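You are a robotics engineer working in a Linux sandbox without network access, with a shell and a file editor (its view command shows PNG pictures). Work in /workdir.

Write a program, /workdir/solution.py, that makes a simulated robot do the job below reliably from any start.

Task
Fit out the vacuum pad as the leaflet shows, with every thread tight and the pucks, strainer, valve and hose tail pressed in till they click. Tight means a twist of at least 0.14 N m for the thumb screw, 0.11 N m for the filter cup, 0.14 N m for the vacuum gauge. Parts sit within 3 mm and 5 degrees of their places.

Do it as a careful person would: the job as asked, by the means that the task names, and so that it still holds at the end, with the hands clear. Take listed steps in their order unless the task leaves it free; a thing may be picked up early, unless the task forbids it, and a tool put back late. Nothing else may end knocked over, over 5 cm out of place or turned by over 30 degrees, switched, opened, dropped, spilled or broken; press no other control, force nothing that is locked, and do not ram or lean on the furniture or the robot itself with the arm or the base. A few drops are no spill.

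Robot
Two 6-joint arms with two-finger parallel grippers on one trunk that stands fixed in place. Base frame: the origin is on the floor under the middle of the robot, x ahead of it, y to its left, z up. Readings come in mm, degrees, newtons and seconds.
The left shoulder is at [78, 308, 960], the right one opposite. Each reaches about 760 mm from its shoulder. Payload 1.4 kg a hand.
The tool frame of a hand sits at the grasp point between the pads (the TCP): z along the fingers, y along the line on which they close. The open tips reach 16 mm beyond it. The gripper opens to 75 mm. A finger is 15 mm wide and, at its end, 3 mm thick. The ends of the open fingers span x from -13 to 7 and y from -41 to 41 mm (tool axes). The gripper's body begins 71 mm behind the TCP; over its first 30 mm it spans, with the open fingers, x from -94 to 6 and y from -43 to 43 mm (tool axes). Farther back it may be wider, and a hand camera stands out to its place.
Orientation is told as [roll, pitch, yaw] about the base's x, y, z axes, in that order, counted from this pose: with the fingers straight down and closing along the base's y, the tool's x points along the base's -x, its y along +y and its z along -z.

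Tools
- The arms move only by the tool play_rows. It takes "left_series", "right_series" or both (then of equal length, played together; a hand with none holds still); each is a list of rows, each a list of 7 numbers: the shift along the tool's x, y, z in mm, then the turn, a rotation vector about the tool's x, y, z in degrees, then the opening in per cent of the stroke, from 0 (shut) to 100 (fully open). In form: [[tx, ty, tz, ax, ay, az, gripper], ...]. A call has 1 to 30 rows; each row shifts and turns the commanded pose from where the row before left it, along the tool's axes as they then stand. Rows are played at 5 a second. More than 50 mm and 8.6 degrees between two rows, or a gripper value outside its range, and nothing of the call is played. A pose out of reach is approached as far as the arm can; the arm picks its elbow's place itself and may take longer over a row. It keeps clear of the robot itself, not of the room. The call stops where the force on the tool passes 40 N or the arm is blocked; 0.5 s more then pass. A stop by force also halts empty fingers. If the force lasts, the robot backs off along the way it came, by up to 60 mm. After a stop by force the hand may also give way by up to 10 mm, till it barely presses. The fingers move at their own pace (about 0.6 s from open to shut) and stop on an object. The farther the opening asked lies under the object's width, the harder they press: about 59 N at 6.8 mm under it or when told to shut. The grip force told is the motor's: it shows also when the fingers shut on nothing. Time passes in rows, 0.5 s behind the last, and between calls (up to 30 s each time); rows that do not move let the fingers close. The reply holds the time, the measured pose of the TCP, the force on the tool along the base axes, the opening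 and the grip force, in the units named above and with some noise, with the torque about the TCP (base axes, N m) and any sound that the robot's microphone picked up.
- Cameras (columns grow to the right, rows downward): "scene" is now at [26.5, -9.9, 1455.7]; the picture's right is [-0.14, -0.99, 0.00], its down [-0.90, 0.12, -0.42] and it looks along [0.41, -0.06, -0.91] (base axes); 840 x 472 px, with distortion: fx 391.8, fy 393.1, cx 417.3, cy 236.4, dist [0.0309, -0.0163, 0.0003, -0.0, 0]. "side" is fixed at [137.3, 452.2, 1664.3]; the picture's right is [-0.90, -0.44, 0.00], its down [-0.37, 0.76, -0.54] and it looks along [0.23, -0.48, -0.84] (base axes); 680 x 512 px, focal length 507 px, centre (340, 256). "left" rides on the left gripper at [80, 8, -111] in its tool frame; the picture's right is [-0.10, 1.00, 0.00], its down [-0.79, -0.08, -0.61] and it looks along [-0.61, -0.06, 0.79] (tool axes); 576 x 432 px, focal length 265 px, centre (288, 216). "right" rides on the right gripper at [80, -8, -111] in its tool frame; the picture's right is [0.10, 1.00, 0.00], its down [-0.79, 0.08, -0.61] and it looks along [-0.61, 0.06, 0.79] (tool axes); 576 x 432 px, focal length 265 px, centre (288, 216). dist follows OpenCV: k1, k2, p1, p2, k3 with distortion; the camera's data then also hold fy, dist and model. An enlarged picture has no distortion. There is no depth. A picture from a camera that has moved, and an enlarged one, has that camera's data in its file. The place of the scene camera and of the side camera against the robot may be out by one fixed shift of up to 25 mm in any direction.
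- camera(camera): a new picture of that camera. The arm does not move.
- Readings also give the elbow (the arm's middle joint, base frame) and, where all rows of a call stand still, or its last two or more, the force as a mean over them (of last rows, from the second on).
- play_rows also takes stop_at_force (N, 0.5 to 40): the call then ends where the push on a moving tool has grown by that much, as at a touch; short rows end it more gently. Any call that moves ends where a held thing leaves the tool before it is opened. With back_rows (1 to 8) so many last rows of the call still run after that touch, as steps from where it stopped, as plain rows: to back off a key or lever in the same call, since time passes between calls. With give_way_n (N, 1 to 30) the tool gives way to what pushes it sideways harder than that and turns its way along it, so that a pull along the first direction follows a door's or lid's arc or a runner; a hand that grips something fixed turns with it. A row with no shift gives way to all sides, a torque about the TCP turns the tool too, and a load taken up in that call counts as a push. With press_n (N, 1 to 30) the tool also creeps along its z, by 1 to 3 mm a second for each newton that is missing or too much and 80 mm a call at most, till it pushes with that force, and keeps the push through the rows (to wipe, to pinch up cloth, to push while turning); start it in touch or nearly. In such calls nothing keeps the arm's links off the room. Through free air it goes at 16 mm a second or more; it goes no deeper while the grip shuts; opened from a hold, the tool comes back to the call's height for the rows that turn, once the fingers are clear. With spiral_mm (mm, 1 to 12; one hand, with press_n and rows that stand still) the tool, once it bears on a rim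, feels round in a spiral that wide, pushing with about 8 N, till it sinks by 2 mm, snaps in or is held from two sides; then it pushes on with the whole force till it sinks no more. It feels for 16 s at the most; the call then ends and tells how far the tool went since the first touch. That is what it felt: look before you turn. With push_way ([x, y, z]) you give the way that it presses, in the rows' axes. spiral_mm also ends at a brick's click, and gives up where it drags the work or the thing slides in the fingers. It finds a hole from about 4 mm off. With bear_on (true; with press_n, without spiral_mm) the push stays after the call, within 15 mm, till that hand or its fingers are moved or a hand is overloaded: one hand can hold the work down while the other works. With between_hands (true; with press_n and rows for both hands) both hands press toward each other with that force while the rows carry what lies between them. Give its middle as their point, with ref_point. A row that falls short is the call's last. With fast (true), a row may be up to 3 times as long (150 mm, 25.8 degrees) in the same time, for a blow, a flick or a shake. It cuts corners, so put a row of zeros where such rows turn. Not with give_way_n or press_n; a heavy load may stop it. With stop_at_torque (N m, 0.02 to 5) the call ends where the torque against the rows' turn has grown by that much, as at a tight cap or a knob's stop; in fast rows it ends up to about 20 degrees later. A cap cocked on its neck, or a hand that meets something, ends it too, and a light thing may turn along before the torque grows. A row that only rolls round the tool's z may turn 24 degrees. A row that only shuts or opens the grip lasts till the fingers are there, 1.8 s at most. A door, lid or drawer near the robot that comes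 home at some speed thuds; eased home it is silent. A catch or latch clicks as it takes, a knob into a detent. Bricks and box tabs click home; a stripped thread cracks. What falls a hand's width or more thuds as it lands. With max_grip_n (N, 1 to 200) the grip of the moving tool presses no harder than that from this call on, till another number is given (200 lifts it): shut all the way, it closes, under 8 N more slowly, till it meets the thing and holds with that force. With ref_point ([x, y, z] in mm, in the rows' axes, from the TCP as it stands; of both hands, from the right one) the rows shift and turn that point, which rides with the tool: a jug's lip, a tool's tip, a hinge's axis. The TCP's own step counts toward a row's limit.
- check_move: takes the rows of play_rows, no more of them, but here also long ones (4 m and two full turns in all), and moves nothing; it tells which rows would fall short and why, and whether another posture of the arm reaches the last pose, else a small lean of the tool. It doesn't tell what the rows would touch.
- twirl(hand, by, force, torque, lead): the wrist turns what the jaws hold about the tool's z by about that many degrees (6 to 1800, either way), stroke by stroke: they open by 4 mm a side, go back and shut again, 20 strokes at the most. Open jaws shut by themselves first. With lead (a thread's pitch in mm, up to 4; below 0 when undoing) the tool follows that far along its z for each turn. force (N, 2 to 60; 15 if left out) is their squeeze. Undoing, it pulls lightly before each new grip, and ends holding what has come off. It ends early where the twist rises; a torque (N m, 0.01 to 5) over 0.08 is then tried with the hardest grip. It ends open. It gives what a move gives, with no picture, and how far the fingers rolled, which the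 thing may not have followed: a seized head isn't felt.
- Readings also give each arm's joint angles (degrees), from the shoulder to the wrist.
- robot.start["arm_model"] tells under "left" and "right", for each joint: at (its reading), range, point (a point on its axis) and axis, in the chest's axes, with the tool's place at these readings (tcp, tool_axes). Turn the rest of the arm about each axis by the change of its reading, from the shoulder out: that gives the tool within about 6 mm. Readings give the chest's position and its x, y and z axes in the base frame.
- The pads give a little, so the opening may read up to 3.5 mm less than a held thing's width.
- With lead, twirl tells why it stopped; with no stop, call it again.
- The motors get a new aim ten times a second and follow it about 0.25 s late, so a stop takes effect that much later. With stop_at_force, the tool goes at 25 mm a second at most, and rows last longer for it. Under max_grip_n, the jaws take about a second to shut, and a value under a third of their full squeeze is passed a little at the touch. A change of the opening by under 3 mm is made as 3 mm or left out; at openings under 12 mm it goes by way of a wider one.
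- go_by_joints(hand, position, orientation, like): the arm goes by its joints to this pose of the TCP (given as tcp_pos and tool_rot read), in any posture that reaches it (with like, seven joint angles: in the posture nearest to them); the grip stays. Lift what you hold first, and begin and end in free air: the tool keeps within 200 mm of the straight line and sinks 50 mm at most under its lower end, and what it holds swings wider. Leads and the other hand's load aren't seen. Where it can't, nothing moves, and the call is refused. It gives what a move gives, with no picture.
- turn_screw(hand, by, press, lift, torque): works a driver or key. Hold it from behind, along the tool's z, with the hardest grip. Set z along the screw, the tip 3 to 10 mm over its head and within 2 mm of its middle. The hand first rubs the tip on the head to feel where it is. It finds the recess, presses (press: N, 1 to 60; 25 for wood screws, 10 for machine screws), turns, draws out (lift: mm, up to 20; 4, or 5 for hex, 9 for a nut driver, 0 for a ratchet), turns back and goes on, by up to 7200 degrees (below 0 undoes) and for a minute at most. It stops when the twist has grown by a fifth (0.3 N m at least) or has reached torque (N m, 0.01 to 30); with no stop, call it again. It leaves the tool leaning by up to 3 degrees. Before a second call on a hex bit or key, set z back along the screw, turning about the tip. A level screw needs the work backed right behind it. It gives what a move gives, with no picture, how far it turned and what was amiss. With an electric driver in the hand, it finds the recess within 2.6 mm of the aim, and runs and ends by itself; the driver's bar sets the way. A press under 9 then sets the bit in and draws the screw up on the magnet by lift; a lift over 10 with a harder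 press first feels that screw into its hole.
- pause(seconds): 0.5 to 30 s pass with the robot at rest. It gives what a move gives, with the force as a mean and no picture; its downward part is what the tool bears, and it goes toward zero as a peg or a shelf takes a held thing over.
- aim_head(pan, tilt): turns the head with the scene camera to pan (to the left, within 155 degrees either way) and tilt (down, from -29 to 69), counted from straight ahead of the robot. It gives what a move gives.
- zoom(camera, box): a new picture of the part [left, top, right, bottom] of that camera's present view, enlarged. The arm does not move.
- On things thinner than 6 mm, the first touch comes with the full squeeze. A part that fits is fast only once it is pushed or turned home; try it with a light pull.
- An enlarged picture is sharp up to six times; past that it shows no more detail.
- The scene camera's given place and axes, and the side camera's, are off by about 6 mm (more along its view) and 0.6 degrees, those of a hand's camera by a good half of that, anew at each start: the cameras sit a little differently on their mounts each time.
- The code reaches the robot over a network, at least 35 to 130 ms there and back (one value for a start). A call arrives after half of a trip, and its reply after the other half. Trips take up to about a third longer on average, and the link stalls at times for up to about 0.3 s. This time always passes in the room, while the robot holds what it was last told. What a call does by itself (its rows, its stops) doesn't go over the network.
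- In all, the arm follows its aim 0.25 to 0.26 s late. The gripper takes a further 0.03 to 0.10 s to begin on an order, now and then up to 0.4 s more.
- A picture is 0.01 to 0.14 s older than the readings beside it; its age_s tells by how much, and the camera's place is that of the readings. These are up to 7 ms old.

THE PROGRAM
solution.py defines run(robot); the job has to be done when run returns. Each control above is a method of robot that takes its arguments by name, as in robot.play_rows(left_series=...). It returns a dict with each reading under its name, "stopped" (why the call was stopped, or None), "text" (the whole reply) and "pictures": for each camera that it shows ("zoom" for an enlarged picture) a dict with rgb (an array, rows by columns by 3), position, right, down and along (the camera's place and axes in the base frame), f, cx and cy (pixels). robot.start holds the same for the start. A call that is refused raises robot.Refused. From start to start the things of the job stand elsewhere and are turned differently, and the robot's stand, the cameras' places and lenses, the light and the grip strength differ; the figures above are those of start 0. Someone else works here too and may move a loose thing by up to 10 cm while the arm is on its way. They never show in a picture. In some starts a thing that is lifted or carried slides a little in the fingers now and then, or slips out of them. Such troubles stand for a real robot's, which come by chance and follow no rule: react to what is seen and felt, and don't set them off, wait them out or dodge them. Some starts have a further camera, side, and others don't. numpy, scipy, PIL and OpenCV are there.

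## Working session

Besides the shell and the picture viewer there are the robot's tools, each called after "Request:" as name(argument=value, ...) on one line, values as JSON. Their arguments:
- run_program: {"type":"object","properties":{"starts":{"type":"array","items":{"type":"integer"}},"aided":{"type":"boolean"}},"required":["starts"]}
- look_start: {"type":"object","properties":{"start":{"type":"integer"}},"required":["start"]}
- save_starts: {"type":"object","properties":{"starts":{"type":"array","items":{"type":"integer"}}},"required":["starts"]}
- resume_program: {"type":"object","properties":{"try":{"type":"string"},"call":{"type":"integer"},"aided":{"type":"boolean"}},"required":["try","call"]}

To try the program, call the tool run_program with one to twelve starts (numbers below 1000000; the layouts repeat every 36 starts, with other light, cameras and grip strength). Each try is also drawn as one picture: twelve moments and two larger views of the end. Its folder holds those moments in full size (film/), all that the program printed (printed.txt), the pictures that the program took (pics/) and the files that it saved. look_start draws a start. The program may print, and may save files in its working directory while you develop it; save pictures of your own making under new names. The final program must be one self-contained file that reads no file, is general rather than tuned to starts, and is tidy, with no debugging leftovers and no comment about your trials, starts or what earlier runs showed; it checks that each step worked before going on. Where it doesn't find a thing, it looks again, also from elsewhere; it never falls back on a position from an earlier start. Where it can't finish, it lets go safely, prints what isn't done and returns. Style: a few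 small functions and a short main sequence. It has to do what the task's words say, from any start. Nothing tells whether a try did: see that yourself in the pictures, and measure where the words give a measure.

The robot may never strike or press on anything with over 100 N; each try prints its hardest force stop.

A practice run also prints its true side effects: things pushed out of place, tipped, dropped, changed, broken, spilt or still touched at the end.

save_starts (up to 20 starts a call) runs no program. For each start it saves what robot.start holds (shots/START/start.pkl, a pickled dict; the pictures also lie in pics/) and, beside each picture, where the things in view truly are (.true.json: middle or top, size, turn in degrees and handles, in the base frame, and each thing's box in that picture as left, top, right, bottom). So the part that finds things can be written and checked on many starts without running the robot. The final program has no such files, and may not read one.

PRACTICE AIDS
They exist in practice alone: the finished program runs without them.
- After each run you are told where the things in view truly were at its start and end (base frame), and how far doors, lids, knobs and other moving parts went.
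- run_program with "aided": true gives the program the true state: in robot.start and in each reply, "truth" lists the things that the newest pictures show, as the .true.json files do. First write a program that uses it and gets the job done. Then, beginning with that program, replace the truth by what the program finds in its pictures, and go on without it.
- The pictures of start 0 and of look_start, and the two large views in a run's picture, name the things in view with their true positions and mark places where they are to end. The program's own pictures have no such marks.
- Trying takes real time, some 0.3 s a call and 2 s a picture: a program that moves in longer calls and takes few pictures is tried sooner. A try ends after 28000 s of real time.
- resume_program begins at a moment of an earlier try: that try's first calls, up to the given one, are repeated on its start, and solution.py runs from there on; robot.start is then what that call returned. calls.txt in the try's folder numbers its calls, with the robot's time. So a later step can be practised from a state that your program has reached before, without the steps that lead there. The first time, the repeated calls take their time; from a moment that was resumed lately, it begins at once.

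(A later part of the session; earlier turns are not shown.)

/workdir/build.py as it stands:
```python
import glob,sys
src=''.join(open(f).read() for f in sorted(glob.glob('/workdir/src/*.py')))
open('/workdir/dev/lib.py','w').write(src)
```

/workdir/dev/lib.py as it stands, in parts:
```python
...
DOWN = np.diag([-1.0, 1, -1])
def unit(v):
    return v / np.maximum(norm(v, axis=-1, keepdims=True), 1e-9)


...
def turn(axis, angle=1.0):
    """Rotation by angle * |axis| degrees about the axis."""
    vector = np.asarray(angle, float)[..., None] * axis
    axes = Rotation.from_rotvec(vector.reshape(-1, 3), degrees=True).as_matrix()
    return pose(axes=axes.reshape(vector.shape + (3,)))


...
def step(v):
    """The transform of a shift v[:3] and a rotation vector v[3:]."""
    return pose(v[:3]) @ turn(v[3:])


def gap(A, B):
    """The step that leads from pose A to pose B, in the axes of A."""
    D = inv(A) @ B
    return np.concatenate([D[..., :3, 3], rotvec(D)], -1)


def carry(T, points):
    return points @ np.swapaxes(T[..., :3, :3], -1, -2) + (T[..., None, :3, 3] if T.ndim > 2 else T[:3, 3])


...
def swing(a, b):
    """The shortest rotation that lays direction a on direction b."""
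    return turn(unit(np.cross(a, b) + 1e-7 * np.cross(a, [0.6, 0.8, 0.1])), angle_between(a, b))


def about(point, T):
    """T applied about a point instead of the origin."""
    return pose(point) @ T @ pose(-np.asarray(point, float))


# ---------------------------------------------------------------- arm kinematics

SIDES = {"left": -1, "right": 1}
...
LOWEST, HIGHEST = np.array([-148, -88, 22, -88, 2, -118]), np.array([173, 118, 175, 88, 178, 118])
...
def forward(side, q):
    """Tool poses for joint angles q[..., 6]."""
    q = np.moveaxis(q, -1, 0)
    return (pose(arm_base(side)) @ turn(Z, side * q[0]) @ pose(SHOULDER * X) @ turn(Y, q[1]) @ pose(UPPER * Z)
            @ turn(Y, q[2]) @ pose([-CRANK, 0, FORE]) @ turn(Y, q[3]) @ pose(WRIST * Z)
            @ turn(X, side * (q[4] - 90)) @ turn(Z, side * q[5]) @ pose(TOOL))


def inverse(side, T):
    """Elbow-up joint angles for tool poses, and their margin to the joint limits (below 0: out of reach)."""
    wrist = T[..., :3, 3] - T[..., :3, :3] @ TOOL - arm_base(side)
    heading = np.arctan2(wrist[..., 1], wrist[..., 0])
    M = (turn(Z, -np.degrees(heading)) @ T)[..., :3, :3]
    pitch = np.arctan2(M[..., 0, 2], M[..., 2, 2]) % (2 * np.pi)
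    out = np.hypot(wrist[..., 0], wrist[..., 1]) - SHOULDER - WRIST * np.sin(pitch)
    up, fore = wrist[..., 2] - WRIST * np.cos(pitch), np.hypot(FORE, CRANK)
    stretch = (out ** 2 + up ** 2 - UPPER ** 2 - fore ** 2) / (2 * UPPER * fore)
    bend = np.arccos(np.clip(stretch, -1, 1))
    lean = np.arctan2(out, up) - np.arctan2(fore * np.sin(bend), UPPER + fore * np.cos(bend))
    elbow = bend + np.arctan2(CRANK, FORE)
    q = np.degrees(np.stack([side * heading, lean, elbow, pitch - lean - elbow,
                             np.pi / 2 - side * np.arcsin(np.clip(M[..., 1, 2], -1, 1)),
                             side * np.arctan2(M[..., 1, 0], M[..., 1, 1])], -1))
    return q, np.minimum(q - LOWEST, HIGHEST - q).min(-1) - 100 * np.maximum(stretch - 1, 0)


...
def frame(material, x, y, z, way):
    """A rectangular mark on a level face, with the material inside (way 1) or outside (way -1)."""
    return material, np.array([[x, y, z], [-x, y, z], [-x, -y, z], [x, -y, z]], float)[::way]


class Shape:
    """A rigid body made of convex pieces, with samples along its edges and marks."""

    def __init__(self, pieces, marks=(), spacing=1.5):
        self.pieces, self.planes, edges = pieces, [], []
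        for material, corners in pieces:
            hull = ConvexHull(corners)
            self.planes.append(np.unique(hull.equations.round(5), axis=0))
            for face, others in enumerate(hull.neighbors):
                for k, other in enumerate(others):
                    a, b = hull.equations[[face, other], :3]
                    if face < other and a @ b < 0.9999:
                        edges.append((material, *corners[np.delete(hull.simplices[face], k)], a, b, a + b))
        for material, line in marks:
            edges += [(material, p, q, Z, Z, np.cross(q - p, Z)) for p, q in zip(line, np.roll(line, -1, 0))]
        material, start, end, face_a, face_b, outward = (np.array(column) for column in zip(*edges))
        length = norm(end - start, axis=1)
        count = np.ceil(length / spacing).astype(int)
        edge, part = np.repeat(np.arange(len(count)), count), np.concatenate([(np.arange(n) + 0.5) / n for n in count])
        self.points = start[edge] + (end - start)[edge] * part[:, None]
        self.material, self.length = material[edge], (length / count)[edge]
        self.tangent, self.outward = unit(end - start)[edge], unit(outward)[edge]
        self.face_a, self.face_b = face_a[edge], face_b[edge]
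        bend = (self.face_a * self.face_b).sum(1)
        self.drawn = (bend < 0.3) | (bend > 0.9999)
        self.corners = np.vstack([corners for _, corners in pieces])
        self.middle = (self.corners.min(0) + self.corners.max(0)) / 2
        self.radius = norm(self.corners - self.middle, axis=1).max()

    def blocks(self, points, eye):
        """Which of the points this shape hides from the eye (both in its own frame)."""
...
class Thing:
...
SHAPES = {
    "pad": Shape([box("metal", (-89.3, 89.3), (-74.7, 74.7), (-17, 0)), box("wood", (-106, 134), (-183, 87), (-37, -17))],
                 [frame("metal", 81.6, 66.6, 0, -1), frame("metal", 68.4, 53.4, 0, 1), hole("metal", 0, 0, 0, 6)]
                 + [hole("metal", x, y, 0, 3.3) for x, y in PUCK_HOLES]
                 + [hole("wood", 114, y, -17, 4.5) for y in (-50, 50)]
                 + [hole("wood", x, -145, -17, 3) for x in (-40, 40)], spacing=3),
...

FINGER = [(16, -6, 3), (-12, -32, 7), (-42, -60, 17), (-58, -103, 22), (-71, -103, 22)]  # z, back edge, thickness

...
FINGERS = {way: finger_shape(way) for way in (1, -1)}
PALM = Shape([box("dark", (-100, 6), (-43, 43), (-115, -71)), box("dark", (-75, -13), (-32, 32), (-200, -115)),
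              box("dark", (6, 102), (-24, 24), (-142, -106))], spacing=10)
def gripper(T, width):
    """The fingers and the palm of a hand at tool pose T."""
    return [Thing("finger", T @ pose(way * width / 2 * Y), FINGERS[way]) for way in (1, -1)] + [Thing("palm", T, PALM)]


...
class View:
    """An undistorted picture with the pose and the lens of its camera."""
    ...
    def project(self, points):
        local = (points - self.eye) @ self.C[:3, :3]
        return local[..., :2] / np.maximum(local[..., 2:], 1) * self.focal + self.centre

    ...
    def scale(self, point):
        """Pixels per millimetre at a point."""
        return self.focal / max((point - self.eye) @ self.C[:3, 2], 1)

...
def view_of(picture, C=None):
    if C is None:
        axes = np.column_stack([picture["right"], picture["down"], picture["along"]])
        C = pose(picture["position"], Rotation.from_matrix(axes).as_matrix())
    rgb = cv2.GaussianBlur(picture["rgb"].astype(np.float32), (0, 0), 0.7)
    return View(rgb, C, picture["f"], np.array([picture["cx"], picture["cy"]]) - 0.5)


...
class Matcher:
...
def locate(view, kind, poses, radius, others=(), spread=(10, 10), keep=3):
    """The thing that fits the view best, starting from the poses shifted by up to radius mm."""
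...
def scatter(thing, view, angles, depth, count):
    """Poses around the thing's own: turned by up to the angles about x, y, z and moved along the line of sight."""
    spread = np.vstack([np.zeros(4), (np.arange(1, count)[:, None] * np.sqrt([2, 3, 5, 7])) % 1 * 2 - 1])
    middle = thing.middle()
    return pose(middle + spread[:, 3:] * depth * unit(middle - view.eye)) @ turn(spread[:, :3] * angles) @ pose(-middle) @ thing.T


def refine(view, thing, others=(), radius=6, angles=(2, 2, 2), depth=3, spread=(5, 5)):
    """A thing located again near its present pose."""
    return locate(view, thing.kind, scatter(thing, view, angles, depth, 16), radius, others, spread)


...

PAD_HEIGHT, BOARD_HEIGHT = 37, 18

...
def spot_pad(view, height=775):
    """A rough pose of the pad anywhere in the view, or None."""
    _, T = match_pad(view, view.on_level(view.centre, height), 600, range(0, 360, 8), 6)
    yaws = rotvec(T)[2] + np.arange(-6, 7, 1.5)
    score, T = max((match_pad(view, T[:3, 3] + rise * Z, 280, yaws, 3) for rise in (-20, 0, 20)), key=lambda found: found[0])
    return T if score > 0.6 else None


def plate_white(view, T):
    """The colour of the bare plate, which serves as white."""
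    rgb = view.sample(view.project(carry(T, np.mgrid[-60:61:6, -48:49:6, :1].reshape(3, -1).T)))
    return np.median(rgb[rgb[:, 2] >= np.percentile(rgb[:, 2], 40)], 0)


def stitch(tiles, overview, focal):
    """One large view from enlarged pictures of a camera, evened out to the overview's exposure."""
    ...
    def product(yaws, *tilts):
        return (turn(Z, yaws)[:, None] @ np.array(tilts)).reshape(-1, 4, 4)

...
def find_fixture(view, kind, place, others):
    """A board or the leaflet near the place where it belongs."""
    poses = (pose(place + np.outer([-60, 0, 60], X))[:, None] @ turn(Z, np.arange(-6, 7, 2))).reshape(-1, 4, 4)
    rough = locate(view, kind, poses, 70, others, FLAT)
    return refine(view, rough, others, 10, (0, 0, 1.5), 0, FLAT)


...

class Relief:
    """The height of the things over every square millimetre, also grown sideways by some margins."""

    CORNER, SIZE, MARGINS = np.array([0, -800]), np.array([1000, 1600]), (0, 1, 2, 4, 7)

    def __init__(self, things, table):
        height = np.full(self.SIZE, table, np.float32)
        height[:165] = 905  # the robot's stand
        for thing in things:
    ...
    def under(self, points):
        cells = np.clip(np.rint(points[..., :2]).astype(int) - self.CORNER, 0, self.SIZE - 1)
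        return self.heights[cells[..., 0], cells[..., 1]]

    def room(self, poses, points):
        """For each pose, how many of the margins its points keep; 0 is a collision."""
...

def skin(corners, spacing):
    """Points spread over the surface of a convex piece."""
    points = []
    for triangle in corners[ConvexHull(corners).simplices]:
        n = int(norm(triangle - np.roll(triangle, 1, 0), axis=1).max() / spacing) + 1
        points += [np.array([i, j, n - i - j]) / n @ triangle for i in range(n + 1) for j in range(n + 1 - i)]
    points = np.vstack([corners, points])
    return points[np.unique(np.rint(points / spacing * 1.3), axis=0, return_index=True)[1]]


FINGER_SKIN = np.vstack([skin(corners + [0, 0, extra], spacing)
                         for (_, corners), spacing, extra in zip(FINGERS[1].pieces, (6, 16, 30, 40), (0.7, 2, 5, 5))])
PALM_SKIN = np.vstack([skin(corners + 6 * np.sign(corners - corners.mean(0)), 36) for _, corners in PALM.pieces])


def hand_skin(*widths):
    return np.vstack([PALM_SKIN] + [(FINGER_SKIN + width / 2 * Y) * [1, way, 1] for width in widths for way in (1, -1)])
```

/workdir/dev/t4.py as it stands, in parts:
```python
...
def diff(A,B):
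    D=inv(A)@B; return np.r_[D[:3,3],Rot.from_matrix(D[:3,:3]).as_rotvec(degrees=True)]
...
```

View /workdir/pics/m.png

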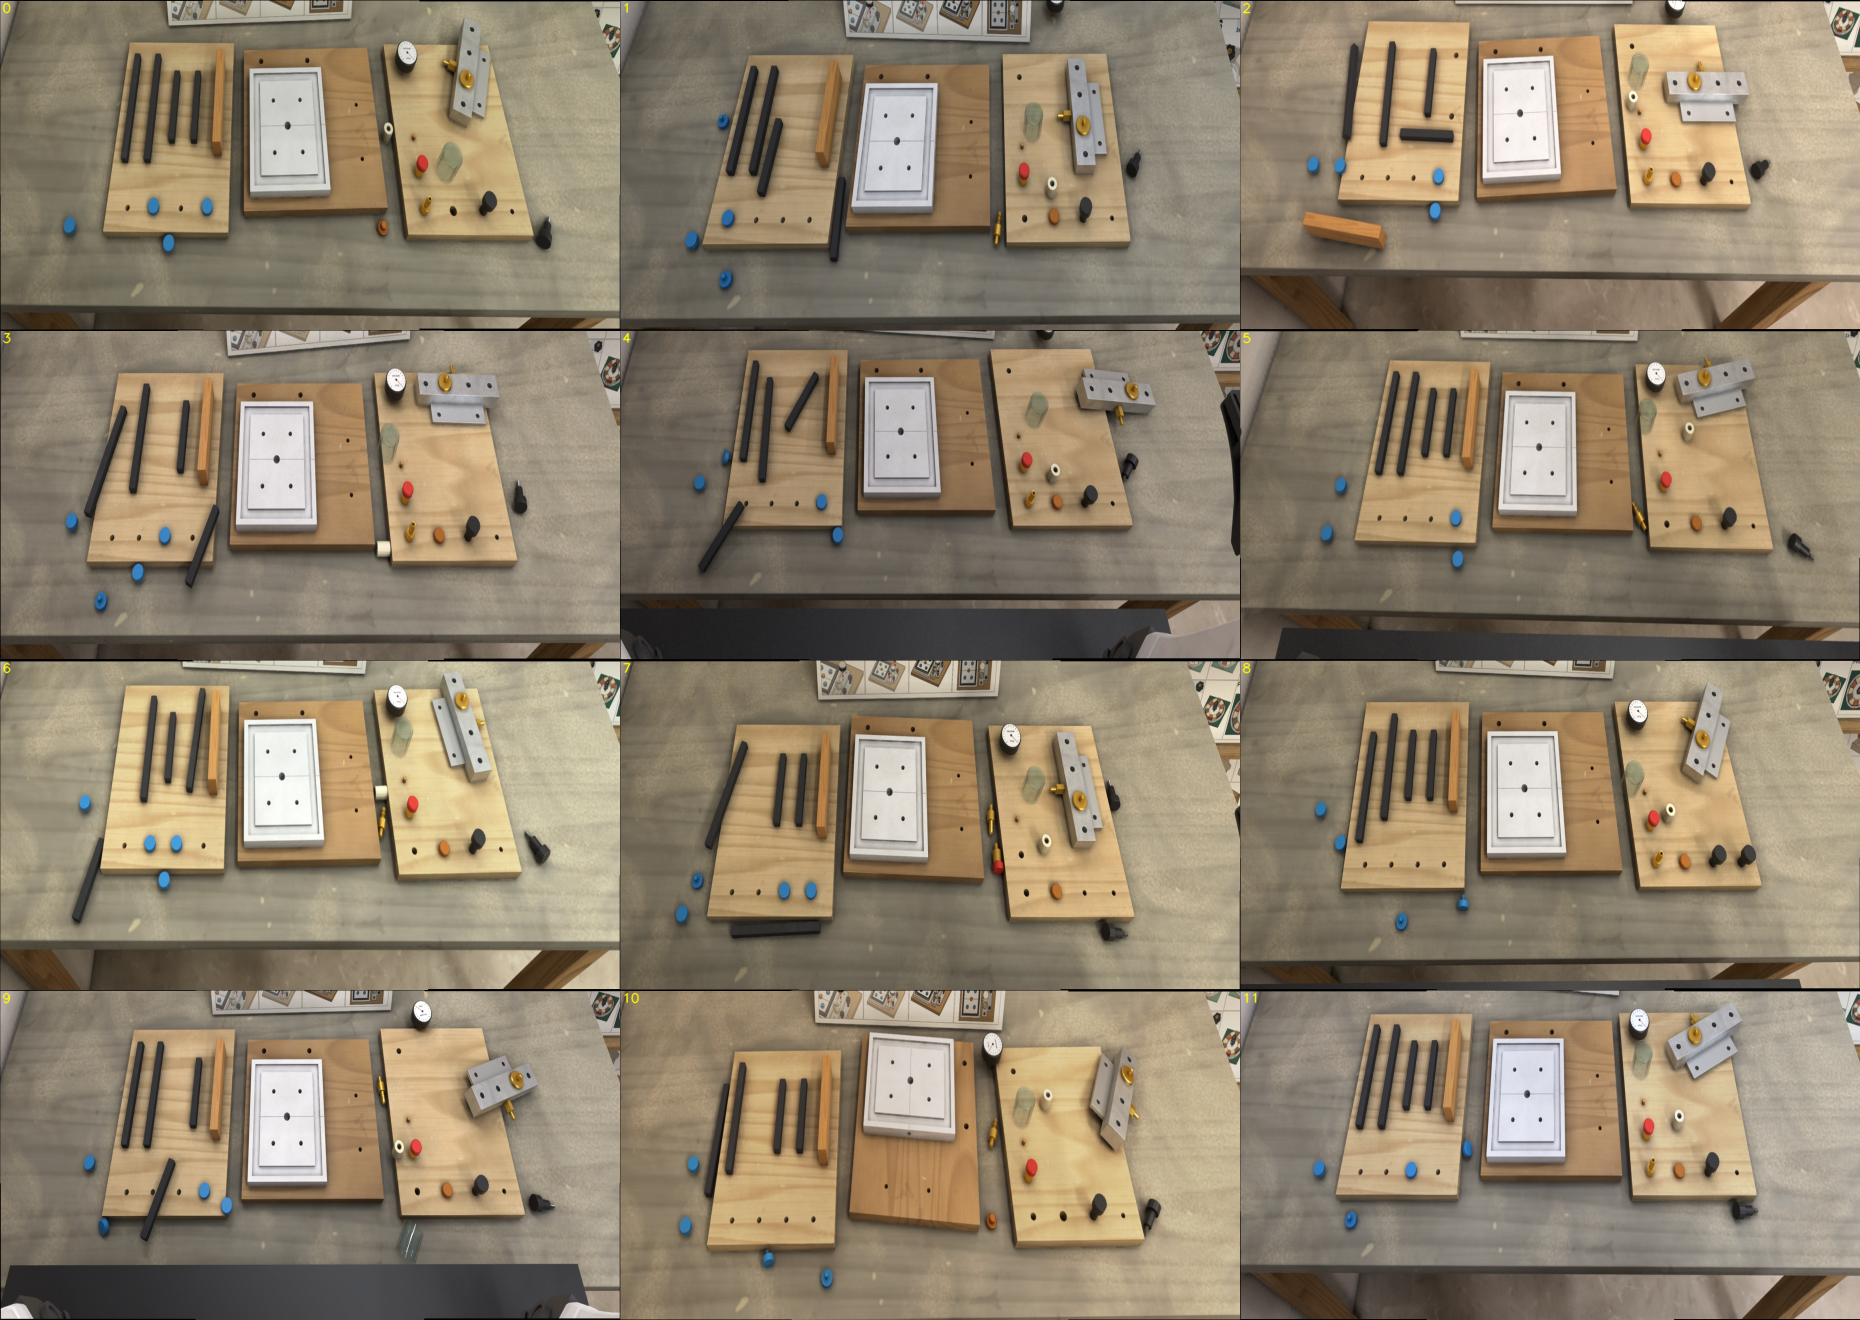

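```bash
cd /workdir && cp -r src dev/src_ctx2 && python3 - <<'EOF'
s=open('src/a_geometry.py').read()
s=s.replace('''def inverse(side, T):
    """Elbow-up joint angles for tool poses, and their margin to the joint limits (below 0: out of reach)."""''','''def inverse(side, T, offsets=0):
    """Elbow-up joint angles for tool poses, and their margin to the joint limits (below 0: out of reach)."""''')
s=s.replace('''M[..., 1, 1])], -1))
''','''M[..., 1, 1])], -1)) - offsets
''')
open('src/a_geometry.py','w').write(s)
EOF
cat > src/e_arm.py <<'EOF'
# ---------------------------------------------------------------- the arms

# joint offsets, displacement of the base, displacement of the camera, sag under gravity
ERROR_SIZES = np.array([3, 3, 3, 3, 3, 5] + [8, 8, 8, 0.8, 0.8, 0.8] + [3, 3, 4, 0.4, 0.4, 0.4] + [0.6] * 4)
FRICTION = np.array([0.2, 0.7, 0.6, 0.42, 0.4, 0.42])  # degrees by which each joint trails its command
STIFFNESS = np.array([80, 80, 80, 10, 10, 10])  # N m per radian


class Trouble(Exception):
    """A step did not go as planned."""


class Link:
    """The robot, with its latest readings."""

    def __init__(self, robot):
        self.robot, self.reply = robot, robot.start

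    def call(self, control, **arguments):
        try:
            reply = getattr(self.robot, control)(**arguments)
        except self.robot.Refused as refusal:
            raise Trouble(f"{control} was refused: {refusal}") from refusal
        if "left_tcp_pos" in reply:
            self.reply = reply
        return reply

    def zoom(self, camera, middle, width, size):
        """An enlarged picture about a pixel, kept within a picture of that size."""
        extent = np.minimum(np.rint(width * size / size[0]), size)
        corner = np.rint(np.clip(middle - extent / 2, 0, size - extent))
        return self.call("zoom", camera=camera, box=[int(k) for k in (*corner, *(corner + extent))])["pictures"]["zoom"]


class Hand:
    """One arm, with a model of how its true pose differs from its readings."""

    def __init__(self, link, name):
        self.link, self.name, self.side = link, name, SIDES[name]
        self.errors, self.sightings = np.zeros(len(ERROR_SIZES)), []
        self.white, self.opening = np.full(3, 200.0), 75.0
        self.aim, self.anchored, self.parked = self.read_pose(), False, False
        self.held = self.hold = None  # the thing in the fingers, and its pose in the tool's frame
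        self.lens = view_of(link.robot.start["pictures"][name])
        s = self.side
        axes = np.array([[0.0973 * s, -0.7875, -0.6086], [0.9952, 0.0768 * s, 0.0597 * s], [0, -0.6116, 0.7912]])
        self.mount = pose([80.5, -8 * s, -111], Rotation.from_matrix(axes).as_matrix())

    def reading(self, what):
        return self.link.reply[f"{self.name}_{what}"]

    def joints(self):
        return np.delete(self.reading("joint angles"), 2)

    def read_pose(self):
        axes = Rotation.from_euler("xyz", self.reading("tool_rot"), degrees=True).as_matrix()
        return pose(self.reading("tcp_pos"), axes @ DOWN)

    def truly(self, read, errors=None):
        """The true tool pose for a pose as read."""
        errors = self.errors if errors is None else errors
        q = inverse(self.side, read)[0]
        upper, fore, hand = np.moveaxis(np.sin(np.radians(np.cumsum(q[..., 1:4], -1))), -1, 0)
        zero, (a, b, c, d) = 0 * upper, errors[18:]
        sag = np.stack([zero, a * (upper + 0.6 * fore), b * fore, c * hand, d * np.cos(np.radians(q[..., 4])), zero], -1)
        return self.base(errors) @ forward(self.side, q + errors[:6] + sag) @ inv(forward(self.side, q)) @ read

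    def base(self, errors):
        return about([430, 0, 780], step(errors[6:12]))

    def as_read(self, true):
        read = true
        for _ in range(4):
            read = read @ inv(self.truly(read)) @ true
        return read

    def reach(self, true):
        """Joint readings for true tool poses, and their margin to the limits."""
        a, b = self.errors[18:20]
        return inverse(self.side, inv(self.base(self.errors)) @ true, self.errors[:6] + [0, 1.2 * a, b, 0, 0, 0])

    def pose(self):
        return self.truly(self.read_pose())

    def camera_mount(self, errors=None):
        return self.mount @ step((self.errors if errors is None else errors)[12:18])

    def learn(self, seen):
        """Refit the error model, given the camera's true pose at the present readings."""
        self.sightings.append((self.read_pose(), seen))
        reads, cameras = (np.array(column) for column in zip(*self.sightings))

        def misfit(x):
            errors = x * ERROR_SIZES
            apart = gap(self.truly(reads, errors) @ self.camera_mount(errors), cameras)
            return np.concatenate([(apart / [0.6, 0.6, 0.5, 0.12, 0.12, 0.12]).ravel(), x])

        self.errors = least_squares(misfit, self.errors / ERROR_SIZES, loss="soft_l1", f_scale=2, max_nfev=15).x * ERROR_SIZES

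    def fingers(self):
        return gripper(self.pose(), self.reading("grip_width"))[:2]

    def look(self, point=None, half=0):
        """A view from the hand's camera, enlarged to half mm around the point if one is given."""
        C = self.pose() @ self.camera_mount()
        if point is None:
            picture = self.link.call("camera", camera=self.name)["pictures"][self.name]
        else:
            whole = View(self.lens.rgb, C, self.lens.focal, self.lens.centre)
            width = max(2 * half * whole.scale(point) * 1.4, whole.size[0] / 6)
            picture = self.link.zoom(self.name, whole.project(point), width, whole.size)
        view = view_of(picture, C)
        view.white = self.white
        return view

    def go(self, read):
        """Go to a pose (as read) by the joints, after which the commanded pose is known exactly."""
        angles = Rotation.from_matrix(read[:3, :3] @ DOWN).as_euler("xyz", degrees=True)
        reply = self.link.call("go_by_joints", hand=self.name, position=read[:3, 3].tolist(), orientation=angles.tolist(),
                               like=np.insert(inverse(self.side, read)[0], 2, 0).tolist())
        self.anchored, self.parked = not reply["stopped"], False
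        self.aim = read if self.anchored else self.read_pose()

    def play(self, aims, openings=None, **options):
        """Command these poses (as read) one after the other, splitting steps that are too long for a row."""
        path, widths = [self.aim], []
        for aim, self.opening in zip(aims, [self.opening] * len(aims) if openings is None else openings):
            here = path[-1]
            way = gap(here, aim)
            count = int(max(norm(way[:3]) / 49, norm(way[3:]) / 8.5) / (3 if options.get("fast") else 1)) + 1
            path += [here @ step(way * (k + 1) / count) for k in range(count)]
            widths += [min(100, self.opening / 0.75)] * count
        path = np.array(path)
        rows = np.column_stack([gap(path[:-1], path[1:]), widths]).round(4).tolist()
        for start in range(0, len(rows), 30):
            reply = self.link.call("play_rows", **{f"{self.name}_series": rows[start:start + 30]}, **options)
            self.aim, self.parked = path[-1], False
            if reply["stopped"]:
                self.aim, self.anchored = self.read_pose(), False
                break
        if self.held is not None:
            self.held.T = self.pose() @ self.hold
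        if reply["stopped"] and "torque grew" not in reply["stopped"]:
            raise Trouble(reply["stopped"])
        return reply

    def lead(self, poses, push=(0, 0, 0)):
        """Commands for true poses that lead each joint by its friction and by what it gives under the push (N)."""
        reads = self.as_read(poses)
        q = inverse(self.side, reads)[0]
        motion = np.diff(np.vstack([self.joints(), q]), axis=0)
        for k in range(1, len(q)):
            motion[k] += 0.6 * motion[k - 1]
        tips = forward(self.side, q[:, None] + np.vstack([np.zeros(6), np.eye(6) * 0.01]))[..., :3, 3]
        levers = (tips[:, 1:] - tips[:, :1]) / np.radians(0.01) / 1000
        weight = WEIGHTS.get(self.held.kind, 0) if self.held else 0
        ahead = FRICTION * np.clip(motion / 0.25, -1, 1)
        ahead += np.degrees((levers * (push + weight * Z)[..., None, :]).sum(-1) / STIFFNESS)
        return forward(self.side, q + ahead) @ inv(forward(self.side, q)) @ reads

    def follow(self, poses, push=(0, 0, 0), rest=1, **options):
        aims = self.lead(np.array(poses), push)
        return self.play(np.concatenate([aims] + [aims[-1:]] * rest), **options)

    def line(self, target, pace=25, **options):
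        """Go straight to a true pose with at most pace mm to a row."""
        here = self.pose()
        way = gap(here, target)
        count = int(max(norm(way[:3]) / pace, norm(way[3:]) / 7.5)) + 1
        shares = np.arange(1, count + 1)[:, None] / count
        return self.follow(here @ pose(shares * way[:3]) @ turn(shares * way[3:]), **options)

    def settle(self, target, tolerance=1.2):
        """Go to a true pose and work off what the joints' friction leaves."""
        self.line(target, 10)
        for _ in range(3):
            left = gap(self.read_pose(), self.as_read(target))
            if norm(left[:3]) < tolerance:
                break
            self.play([self.aim @ step(0.6 * left)])

    def grip(self, opening, force=200):
        """Open or shut the fingers; returns how wide they then are."""
        self.play([self.aim], [opening], max_grip_n=force)
        return self.reading("grip_width")

    def travel(self, target, relief, opening=None):
        """Swing to a true pose along the joints, raised as far as the things on the way call for."""
        ends = inverse(self.side, np.array([self.read_pose(), self.as_read(target)]))[0]
        points = hand_skin(self.opening)
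        if self.held:
            points = np.vstack([points, carry(self.hold, self.held.shape.skin)])

        def raised(shares, angles):
            q = ends[0] + np.outer(shares, ends[1] - ends[0]) + np.outer(angles, [0, -1, 0, 1, 0, 0])
            return forward(self.side, np.clip(q, LOWEST + 2, HIGHEST - 2))

        for angle in range(0, 40, 2):
            placed = carry(self.truly(raised(np.linspace(0, 1, 50), [angle])), points)
            if (placed[..., 2] - relief.under(placed)[..., -1]).min() > 10:
                break
        across = int(2 + (abs(ends[1] - ends[0]) / [8, 8, 8, 13, 13, 15]).max())
        ramp = ease(np.arange(1, angle // 3 + 2) / (angle // 3 + 1)) * angle if angle else []
        shares = [0] * len(ramp) + [*ease(np.arange(1, across + 1) / across)] + [1] * len(ramp)
        angles = [*ramp] + [angle] * across + [angle - a for a in ramp]
        self.opening = opening or self.opening
        self.follow(self.truly(raised(shares, angles)), fast=True)
        if not self.anchored:
            self.go(self.aim)
        if norm(gap(self.pose(), target)[:3]) > 15:
            self.anchored = False
            raise Trouble(f"the {self.name} arm did not get to its aim")

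    def park(self, relief=None):
        """Move out of the head camera's view."""
        place = pose([150, -480 * self.side, 1000], DOWN)
        if not self.parked:
            if relief:
                self.travel(self.truly(place), relief)
            else:
                self.go(place)
            self.parked = True


EOF
python3 - <<'EOF'
s=open('/workdir/src/a_geometry.py').read()
s=s.replace('''# ---------------------------------------------------------------- arm kinematics''','''def ease(share):
    return (1 - np.cos(np.pi * share)) / 2


# ---------------------------------------------------------------- arm kinematics''')
open('/workdir/src/a_geometry.py','w').write(s)
s=open('/workdir/src/b_shapes.py').read()
s=s.replace('''class Shape:''','''def skin(corners, spacing):
    """Points spread over the surface of a convex piece."""
    points = []
    for triangle in corners[ConvexHull(corners).simplices]:
        n = int(norm(triangle - np.roll(triangle, 1, 0), axis=1).max() / spacing) + 1
        points += [np.array([i, j, n - i - j]) / n @ triangle for i in range(n + 1) for j in range(n + 1 - i)]
    points = np.vstack([corners, points])
    return points[np.unique(np.rint(points / spacing * 1.3), axis=0, return_index=True)[1]]


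class Shape:''')
s=s.replace('''        self.radius = norm(self.corners - self.middle, axis=1).max()
''','''        self.radius = norm(self.corners - self.middle, axis=1).max()
        self.skin = np.vstack([skin(corners, 5 * spacing) for _, corners in pieces])
''')
s=s.replace('''FINGER = [''','''WEIGHTS = {"manifold": 4.6}  # newtons

FINGER = [''')
s=s.rstrip()+'''


FINGER_SKIN = np.vstack([skin(corners + [0, 0, extra], spacing)
                         for (_, corners), spacing, extra in zip(FINGERS[1].pieces, (6, 16, 30, 40), (0.7, 2, 5, 5))])
PALM_SKIN = np.vstack([skin(corners + 6 * np.sign(corners - corners.mean(0)), 36) for _, corners in PALM.pieces])


def hand_skin(*widths):
    """Points on a hand with its fingers at these widths, in the tool's frame."""
    return np.vstack([PALM_SKIN] + [(FINGER_SKIN + width / 2 * Y) * [1, way, 1] for width in widths for way in (1, -1)])


'''
f=open('/workdir/src/f_plan.py').read()
relief=f[f.index('class Relief'):f.index('def skin')]
open('/workdir/src/b_shapes.py','w').write(s+relief)
open('/workdir/src/f_plan.py','w').write('')
EOF
cat > src/g_bench.py <<'EOF'
# ---------------------------------------------------------------- what the robot knows of the table

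class Bench:
    """The things on the table, in a frame that is tied to the head camera and levelled by the pad."""

    def __init__(self, robot):
        self.link = Link(robot)
        self.hands = [Hand(self.link, name) for name in SIDES]
        self.loose, self.fitted, self.random = [], [], np.random.default_rng(0)
        for hand in self.hands:
            hand.park()
        self.link.call("aim_head", pan=0, tilt=56)
        self.head = view_of(self.link.call("camera", camera="scene")["pictures"]["scene"])
        overview, view = self.photograph()
        self.head.C = overview.C = view.C = about(view.eye, swing(self.pad.T[:3, 2], Z)) @ view.C
        self.pad.T = about(view.eye, swing(self.pad.T[:3, 2], Z)) @ self.pad.T
        self.table = self.pad.T[2, 3] - PAD_HEIGHT
        middle = self.pad.middle() * [1, 1, 0] + self.table * Z
        self.boards = [find_fixture(view, f"{name} board", middle - 285 * side * Y, [self.pad]) for name, side in SIDES.items()]
        self.centre = np.mean([board.T[:3, 3] for board in self.boards], 0)
        self.leaflet = find_fixture(overview, "leaflet", self.centre + 185 * X, [self.pad])
        self.view, self.overview = view, overview

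    def things(self, *left_out):
        every = [self.pad, *self.boards, self.leaflet, *self.loose, *self.fitted]
        return [thing for thing in every if thing not in left_out and all(thing is not hand.held for hand in self.hands)]

    def relief(self, *left_out):
        return Relief(self.things(*left_out), self.table)

    def photograph(self):
        """An overview and a sharp view of the table from the head camera; also finds the pad in them."""
        head = self.head

        def enlarged(pixel, width):
            return view_of(self.link.zoom("scene", np.array(pixel), width, head.size), head.C)

        overview = enlarged(head.centre, head.size[0])
        rough = spot_pad(overview)
        if rough is None:
            raise Trouble("the pad is not to be seen")
        corners = head.project(carry(rough, [14, -48, -PAD_HEIGHT]) + list(itertools.product((-240, 400), (-550, 550), [0])))
        low, high = np.maximum(corners.min(0), 0), np.minimum(corners.max(0), head.size)
        extent = head.size * head.focal / SHARP
        counts = np.ceil((high - low - 8) / (extent - 8)).astype(int)
        middles = itertools.product(*map(np.linspace, low + extent / 2, high - extent / 2, counts))
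        view = stitch([enlarged(middle, extent[0]) for middle in middles], overview, SHARP)
        view.white = overview.white = plate_white(view, rough)
        pad = refine(view, Thing("pad", rough), self.fitted, 14, (0.5, 0.5, 2), 16, (10, 1))
        self.pad = refine(view, pad, self.fitted, 4, (0.2, 0.2, 0.5), 4, (10, 1))
        return overview, view

    def outlooks(self, hand, point, count, relief):
        """Tool poses, as unlike each other as may be, from which the hand's camera sees the point."""
        random, n = self.random, 3000
        leans = turn(random.uniform(-25, 25, (n, 3)) * [1, 1, 0]) @ turn(Z, random.uniform(-180, 180, n))
        ahead = carry(hand.mount, random.uniform(190, 250, (n, 1)) * unit(np.array([0, -0.3, 1])))
        poses = pose(point) @ leans @ pose(axes=DOWN) @ pose(-ahead)
        poses = poses[hand.reach(poses)[1] > 8]
        poses = poses[relief.room(pose([25, 0, -45]) @ poses, hand_skin(75)) == len(Relief.MARGINS)]
        if len(poses) < count:
            return poses
        q = hand.reach(poses)[0] * [2, 1, 1, 1, 1.5, 0.6]
        chosen = [abs(hand.reach(poses)[0] - hand.joints()).max(1).argmin()]
        while len(chosen) < count:
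            chosen.append(np.min([norm(q - q[k], axis=1) for k in chosen], 0).argmax())
        for k in range(1, count):
            chosen[k:] = sorted(chosen[k:], key=lambda other: abs(q[other] - q[chosen[k - 1]]).max())
        return poses[chosen]

    def calibrate(self, hand):
        """Learn the arm's errors from its camera's views of the pad."""
        relief = Relief(self.things(), self.table + 70)
        for target in self.outlooks(hand, self.pad.middle() + 18 * Z, 9, relief):
            hand.travel(target, relief)
            view, seen = hand.look(), Thing("pad", self.pad.T)
            view.white = plate_white(view, seen.T)
            if len(hand.sightings) < 4:
                seen = locate(view, "pad", scatter(seen, view, 6, 20, 40), 40, hand.fingers())
            seen = refine(view, seen, hand.fingers(), 10, 2, 5, (10, 10))
            print(" cal", round(seen.quality, 2), (seen.middle() - self.pad.middle()).round(1), end=";")  # DEBUG
            if seen.quality > 0.6:
                hand.learn(self.pad.T @ inv(seen.T) @ view.C)
                hand.white = 350 * unit(plate_white(view, seen.T))
        hand.park(relief)
        if len(hand.sightings) < 5:
            raise Trouble(f"the {hand.name} hand's camera does not see the pad")


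EOF
sed -i 's/^PAD_HEIGHT, BOARD_HEIGHT = 37, 18/PAD_HEIGHT, BOARD_HEIGHT = 37, 18\nSHARP = 1500  # focal length (pixels) of the enlarged view of the table/' src/d_survey.py
python3 build.py
cat > dev/ex.py.new <<'EOF'
EOF
mv dev/ex.py dev/ex_old.py; rm dev/ex.py.new
cat > dev/ex.py <<'EOF'
import sys,time,os,traceback; sys.path.insert(0,'/workdir/dev')
from lib import *
from dbg import *
np.set_printoptions(precision=1,suppress=True,linewidth=200)
def start_no(): return int(os.getcwd().split('start')[-1].split('_')[0])
def safe(f):
    def run(robot):
        try: f(robot)
        except Exception as e: print('ERR',repr(e),[(os.path.basename(x.filename),x.lineno,x.name) for x in traceback.extract_tb(e.__traceback__)[1:7]])
    return run
def dump(b,path):
    R=b.link.robot; b.link.robot=None; vs=[b.view,b.overview]
    for v in vs: v.rgb=v.rgb.astype(np.float16)
    pickle.dump(b,open(path,'wb')); b.link.robot=R
    for v in vs: v.rgb=v.rgb.astype(np.float32)
def undump(path):
    b=pickle.load(open(path,'rb'))
    for v in b.view,b.overview: v.rgb=v.rgb.astype(np.float32)
    for t in b.things(): t.shape=SHAPES[t.kind]
    return b
EOF
cat > solution.py <<'EOF'
import sys; sys.path.insert(0,'/workdir/dev')
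from ex import *
@safe
def run(robot):
    t0=time.process_time(); b=Bench(robot); print(b.pad.middle(),b.pad.quality,[(round(x.quality,2),x.T[:3,3]) for x in b.boards+[b.leaflet]],b.view.size,time.process_time()-t0)
    for h in b.hands: b.calibrate(h); print('\n',h.errors,b.link.reply['time'],time.process_time()-t0)
    dump(b,f'/workdir/dev/ck/b{start_no()}.pkl')
EOF
time python3 -c "
import sys; sys.path.insert(0,'dev'); import lib; print({k:len(s.skin) for k,s in lib.SHAPES.items()}, len(lib.hand_skin(20)))"; df -h /workdir | tail -1; du -sh /workdir
```

```text
{'pad': 1614, 'left board': 570, 'right board': 570, 'leaflet': 262, 'manifold': 319, 'screw': 111, 'puck': 53, 'strainer': 68, 'long strip': 146, 'short strip': 98, 'fence': 258, 'cartridge': 62, 'cup': 210, 'gauge': 227, 'hose tail': 75, 'valve': 107} 414
/dev/vda        252G  3.3G   78G   4% /
1.9G	/workdir
real	0m0.952s
user	0m1.064s
sys	0m0.059s
```

Request:
run_program(starts=[1])

```text
start 1: the program ran to its end; ended at 20 s after 18 calls; force stops 0; side effects: none; picture: runs/029_start1/film.png
truly, at the start (base frame, mm): vacuum pad middle [530.0, 110.0, 758.0], turned -90.0 degrees; long seal strip middle [560.0, 480.0, 764.0], turned -90.0 degrees; long seal strip middle [560.0, 436.0, 764.0], turned -90.0 degrees; short seal strip middle [503.0, 408.0, 764.0], turned -94.0 degrees; short seal strip middle [428.0, 266.0, 746.0], turned 92.0 degrees; wooden fence middle [560.0, 300.0, 770.0], turned 0.0 degrees; manifold block middle [560.0, -211.0, 778.0], turned -90.0 degrees; filter cartridge middle [453.0, -142.0, 770.0], turned 97.0 degrees; thumb screw middle [420.0, -200.0, 767.0], turned -90.0 degrees; thumb screw middle [505.0, -321.0, 748.0], turned -82.0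 degrees; bronze strainer middle [420.0, -145.0, 758.0], turned -90.0 degrees; support puck middle [397.0, 529.0, 748.0], turned -126.0 degrees; support puck middle [420.0, 465.0, 757.0], turned -179.0 degrees; support puck middle [353.0, 455.0, 748.0], turned 41.0 degrees; support puck middle [569.0, 533.0, 748.0], turned 101.0 degrees; filter cup middle [542.0, -112.0, 778.0], turned 75.0 degrees
truly, at the end (base frame, mm): vacuum pad middle [530.0, 110.0, 758.0], turned -90.0 degrees; long seal strip middle [560.0, 480.0, 764.0], turned -90.0 degrees; long seal strip middle [560.0, 436.0, 764.0], turned -90.0 degrees; short seal strip middle [503.0, 408.0, 764.0], turned -94.0 degrees; short seal strip middle [428.0, 266.0, 746.0], turned 92.0 degrees; wooden fence middle [560.0, 300.0, 770.0], turned 0.0 degrees; manifold block middle [560.0, -211.0, 778.0], turned -90.0 degrees; filter cartridge middle [453.0, -142.0, 770.0], turned 97.0 degrees; thumb screw middle [420.0, -200.0, 767.0], turned -90.0 degrees; thumb screw middle [505.0, -321.0, 748.0], turned -82.0 degrees; bronze strainer middle [420.0, -145.0, 758.0], turned -90.0 degrees; support puck middle [397.0, 529.0, 748.0], turned -126.0 degrees; support puck middle [420.0, 465.0, 757.0], turned -179.0 degrees; support puck middle [353.0, 455.0, 748.0], turned 41.0 degrees; support puck middle [569.0, 533.0, 748.0], turned 101.0 degrees; filter cup middle [542.0, -112.0, 778.0], turned 75.0 degrees
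[512.8 129.  759.6] 0.8988511965949464 [(np.float64(0.77), array([511.1, 409.5, 741.3])), (np.float64(0.85), array([ 514.6, -151.6,  740.5])), (np.float64(0.77), array([697.5, 106. , 740.7]))] [2221  875] 2.607980639
 cal 0.62 [ 21.6 -42.1   3.2]; cal 0.7 [0.1 9.3 0.4]; cal 0.86 [-15.6  -5.4 -13.1];ERR Trouble('the left arm did not get to its aim') [('solution.py', 6, 'run'), ('lib.py', 926, 'calibrate'), ('lib.py', 839, 'travel')]
```

```bash
cd /workdir && sed -i 's/if norm(gap(self.pose(), target)\[:3\]) > 15:/if norm(gap(self.read_pose(), self.aim)[:3]) > 25:/' src/e_arm.py && python3 build.py
```

```text
(no output)
```

Request:
run_program(starts=[1])

```text
start 1: the program ran to its end; ended at 59 s after 39 calls; force stops 0; side effects: none; picture: runs/030_start1/film.png
truly, at the start (base frame, mm): vacuum pad middle [530.0, 110.0, 758.0], turned -90.0 degrees; long seal strip middle [560.0, 480.0, 764.0], turned -90.0 degrees; long seal strip middle [560.0, 436.0, 764.0], turned -90.0 degrees; short seal strip middle [503.0, 408.0, 764.0], turned -94.0 degrees; short seal strip middle [428.0, 266.0, 746.0], turned 92.0 degrees; wooden fence middle [560.0, 300.0, 770.0], turned 0.0 degrees; manifold block middle [560.0, -211.0, 778.0], turned -90.0 degrees; filter cartridge middle [453.0, -142.0, 770.0], turned 97.0 degrees; thumb screw middle [420.0, -200.0, 767.0], turned -90.0 degrees; thumb screw middle [505.0, -321.0, 748.0], turned -82.0 degrees; bronze strainer middle [420.0, -145.0, 758.0], turned -90.0 degrees; support puck middle [397.0, 529.0, 748.0], turned -126.0 degrees; support puck middle [420.0, 465.0, 757.0], turned -179.0 degrees; support puck middle [353.0, 455.0, 748.0], turned 41.0 degrees; support puck middle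 [569.0, 533.0, 748.0], turned 101.0 degrees; filter cup middle [542.0, -112.0, 778.0], turned 75.0 degrees
truly, at the end (base frame, mm): vacuum pad middle [530.0, 110.0, 758.0], turned -90.0 degrees; long seal strip middle [560.0, 480.0, 764.0], turned -90.0 degrees; long seal strip middle [560.0, 436.0, 764.0], turned -90.0 degrees; short seal strip middle [503.0, 408.0, 764.0], turned -94.0 degrees; short seal strip middle [428.0, 266.0, 746.0], turned 92.0 degrees; wooden fence middle [560.0, 300.0, 770.0], turned 0.0 degrees; manifold block middle [560.0, -211.0, 778.0], turned -90.0 degrees; filter cartridge middle [453.0, -142.0, 770.0], turned 97.0 degrees; thumb screw middle [420.0, -200.0, 767.0], turned -90.0 degrees; thumb screw middle [505.0, -321.0, 748.0], turned -82.0 degrees; bronze strainer middle [420.0, -145.0, 758.0], turned -90.0 degrees; support puck middle [397.0, 529.0, 748.0], turned -126.0 degrees; support puck middle [420.0, 465.0, 757.0], turned -179.0 degrees; support puck middle [353.0, 455.0, 748.0], turned 41.0 degrees; support puck middle [569.0, 533.0, 748.0], turned 101.0 degrees; filter cup middle [542.0, -112.0, 778.0], turned 75.0 degrees
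[512.8 129.  759.6] 0.8989389854008369 [(np.float64(0.77), array([511.1, 409.4, 741.3])), (np.float64(0.85), array([ 514.6, -151.6,  740.5])), (np.float64(0.77), array([697.6, 106.1, 740.8]))] [2221  875] 2.552291549
 cal 0.65 [ 20.5 -41.4   4.4]; cal 0.7 [ 0.5 10.1 -3. ]; cal 0.85 [-10.1  -2.5  -8. ]; cal 0.75 [-19.8  10.7  -8.7]; cal 0.76 [ 6.9 -2.4  4.2]; cal 0.81 [ 1.2 -4.4 -0.4]; cal 0.76 [ 0.6 -1.1 -1.1]; cal 0.79 [ 2.2  2.2 -0.2]; cal 0.77 [0.1 0.4 0.1];
 [-0.3  0.2  0.5  3.6  3.3  1.1 -6.9  9.6  2.1  0.1  0.1 -0.2  0.6 -1.8 -0.2 -0.2  0.3  0.2 -0.2 -0.3  0.4 -0.1] 38.8 8.598702148000001
 cal 0.77 [ 23.2 -14.5  -0.7]; cal 0.76 [-1.7 -2.9 -3.1]; cal 0.78 [0.7 4.  1.8]; cal 0.71 [ 1.8 -1.3  0.3];ERR Trouble("the right hand's camera does not see the pad") [('solution.py', 6, 'run'), ('lib.py', 938, 'calibrate')]
```

```bash
cd /workdir && python3 - <<'EOF'
s=open('src/g_bench.py').read()
s=s.replace("random, n = self.random, 3000","random, n = self.random, 8000").replace("uniform(-25, 25, (n, 3))","uniform(-32, 32, (n, 3))").replace("uniform(190, 250, (n, 1))","uniform(190, 270, (n, 1))")
s=s.replace("poses = poses[hand.reach(poses)[1] > 8]","poses = poses[hand.reach(poses)[1] > 10][:1000]")
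a=s.index('    def calibrate')
s=s[:a]+'''    def calibrate(self, hand, board):
        """Learn the arm's errors from its camera's views of the pad and of the board on its side."""
        relief = Relief(self.things(), self.table + 70)
        for fixture, count in (self.pad, 8), (board, 3):
            for target in self.outlooks(hand, fixture.middle() + 15 * Z, count, relief):
                hand.travel(target, relief)
                view, seen = hand.look(), Thing(fixture.kind, fixture.T)
                if len(hand.sightings) < 4:
                    view.white = plate_white(view, self.pad.T)
                    seen = locate(view, seen.kind, scatter(seen, view, 6, 20, 40), 45, hand.fingers())
                seen = refine(view, seen, hand.fingers(), 12, 2, 6, (10, 10))
                print(" cal", round(seen.quality, 2), (seen.middle() - fixture.middle()).round(1), end=";")  # DEBUG
                if seen.quality > 0.6:
                    hand.learn(fixture.T @ inv(seen.T) @ view.C)
                    if fixture is self.pad:
                        hand.white = 350 * unit(plate_white(view, seen.T))
        hand.park(relief)
        if len(hand.sightings) < 5:
            raise Trouble(f"the {hand.name} hand's camera does not see the pad")


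'''
open('src/g_bench.py','w').write(s)
EOF
python3 build.py
cat > solution.py <<'EOF'
import sys; sys.path.insert(0,'/workdir/dev')
from ex import *
@safe
def run(robot):
    t0=time.process_time(); b=Bench(robot); sys.stdout=f=open('cal.txt','w'); print(b.pad.middle(),b.pad.quality,[(round(x.quality,2).item(),x.T[:3,3]) for x in b.boards+[b.leaflet]],b.view.size,time.process_time()-t0)
    try:
      for h,bd in zip(b.hands,b.boards): b.calibrate(h,bd); print('\n',h.errors,b.link.reply['time'],time.process_time()-t0)
    finally:
      sys.stdout=sys.__stdout__; f.close(); dump(b,f'/workdir/dev/ck/b{start_no()}.pkl')
EOF
```

```text
(no output)
```

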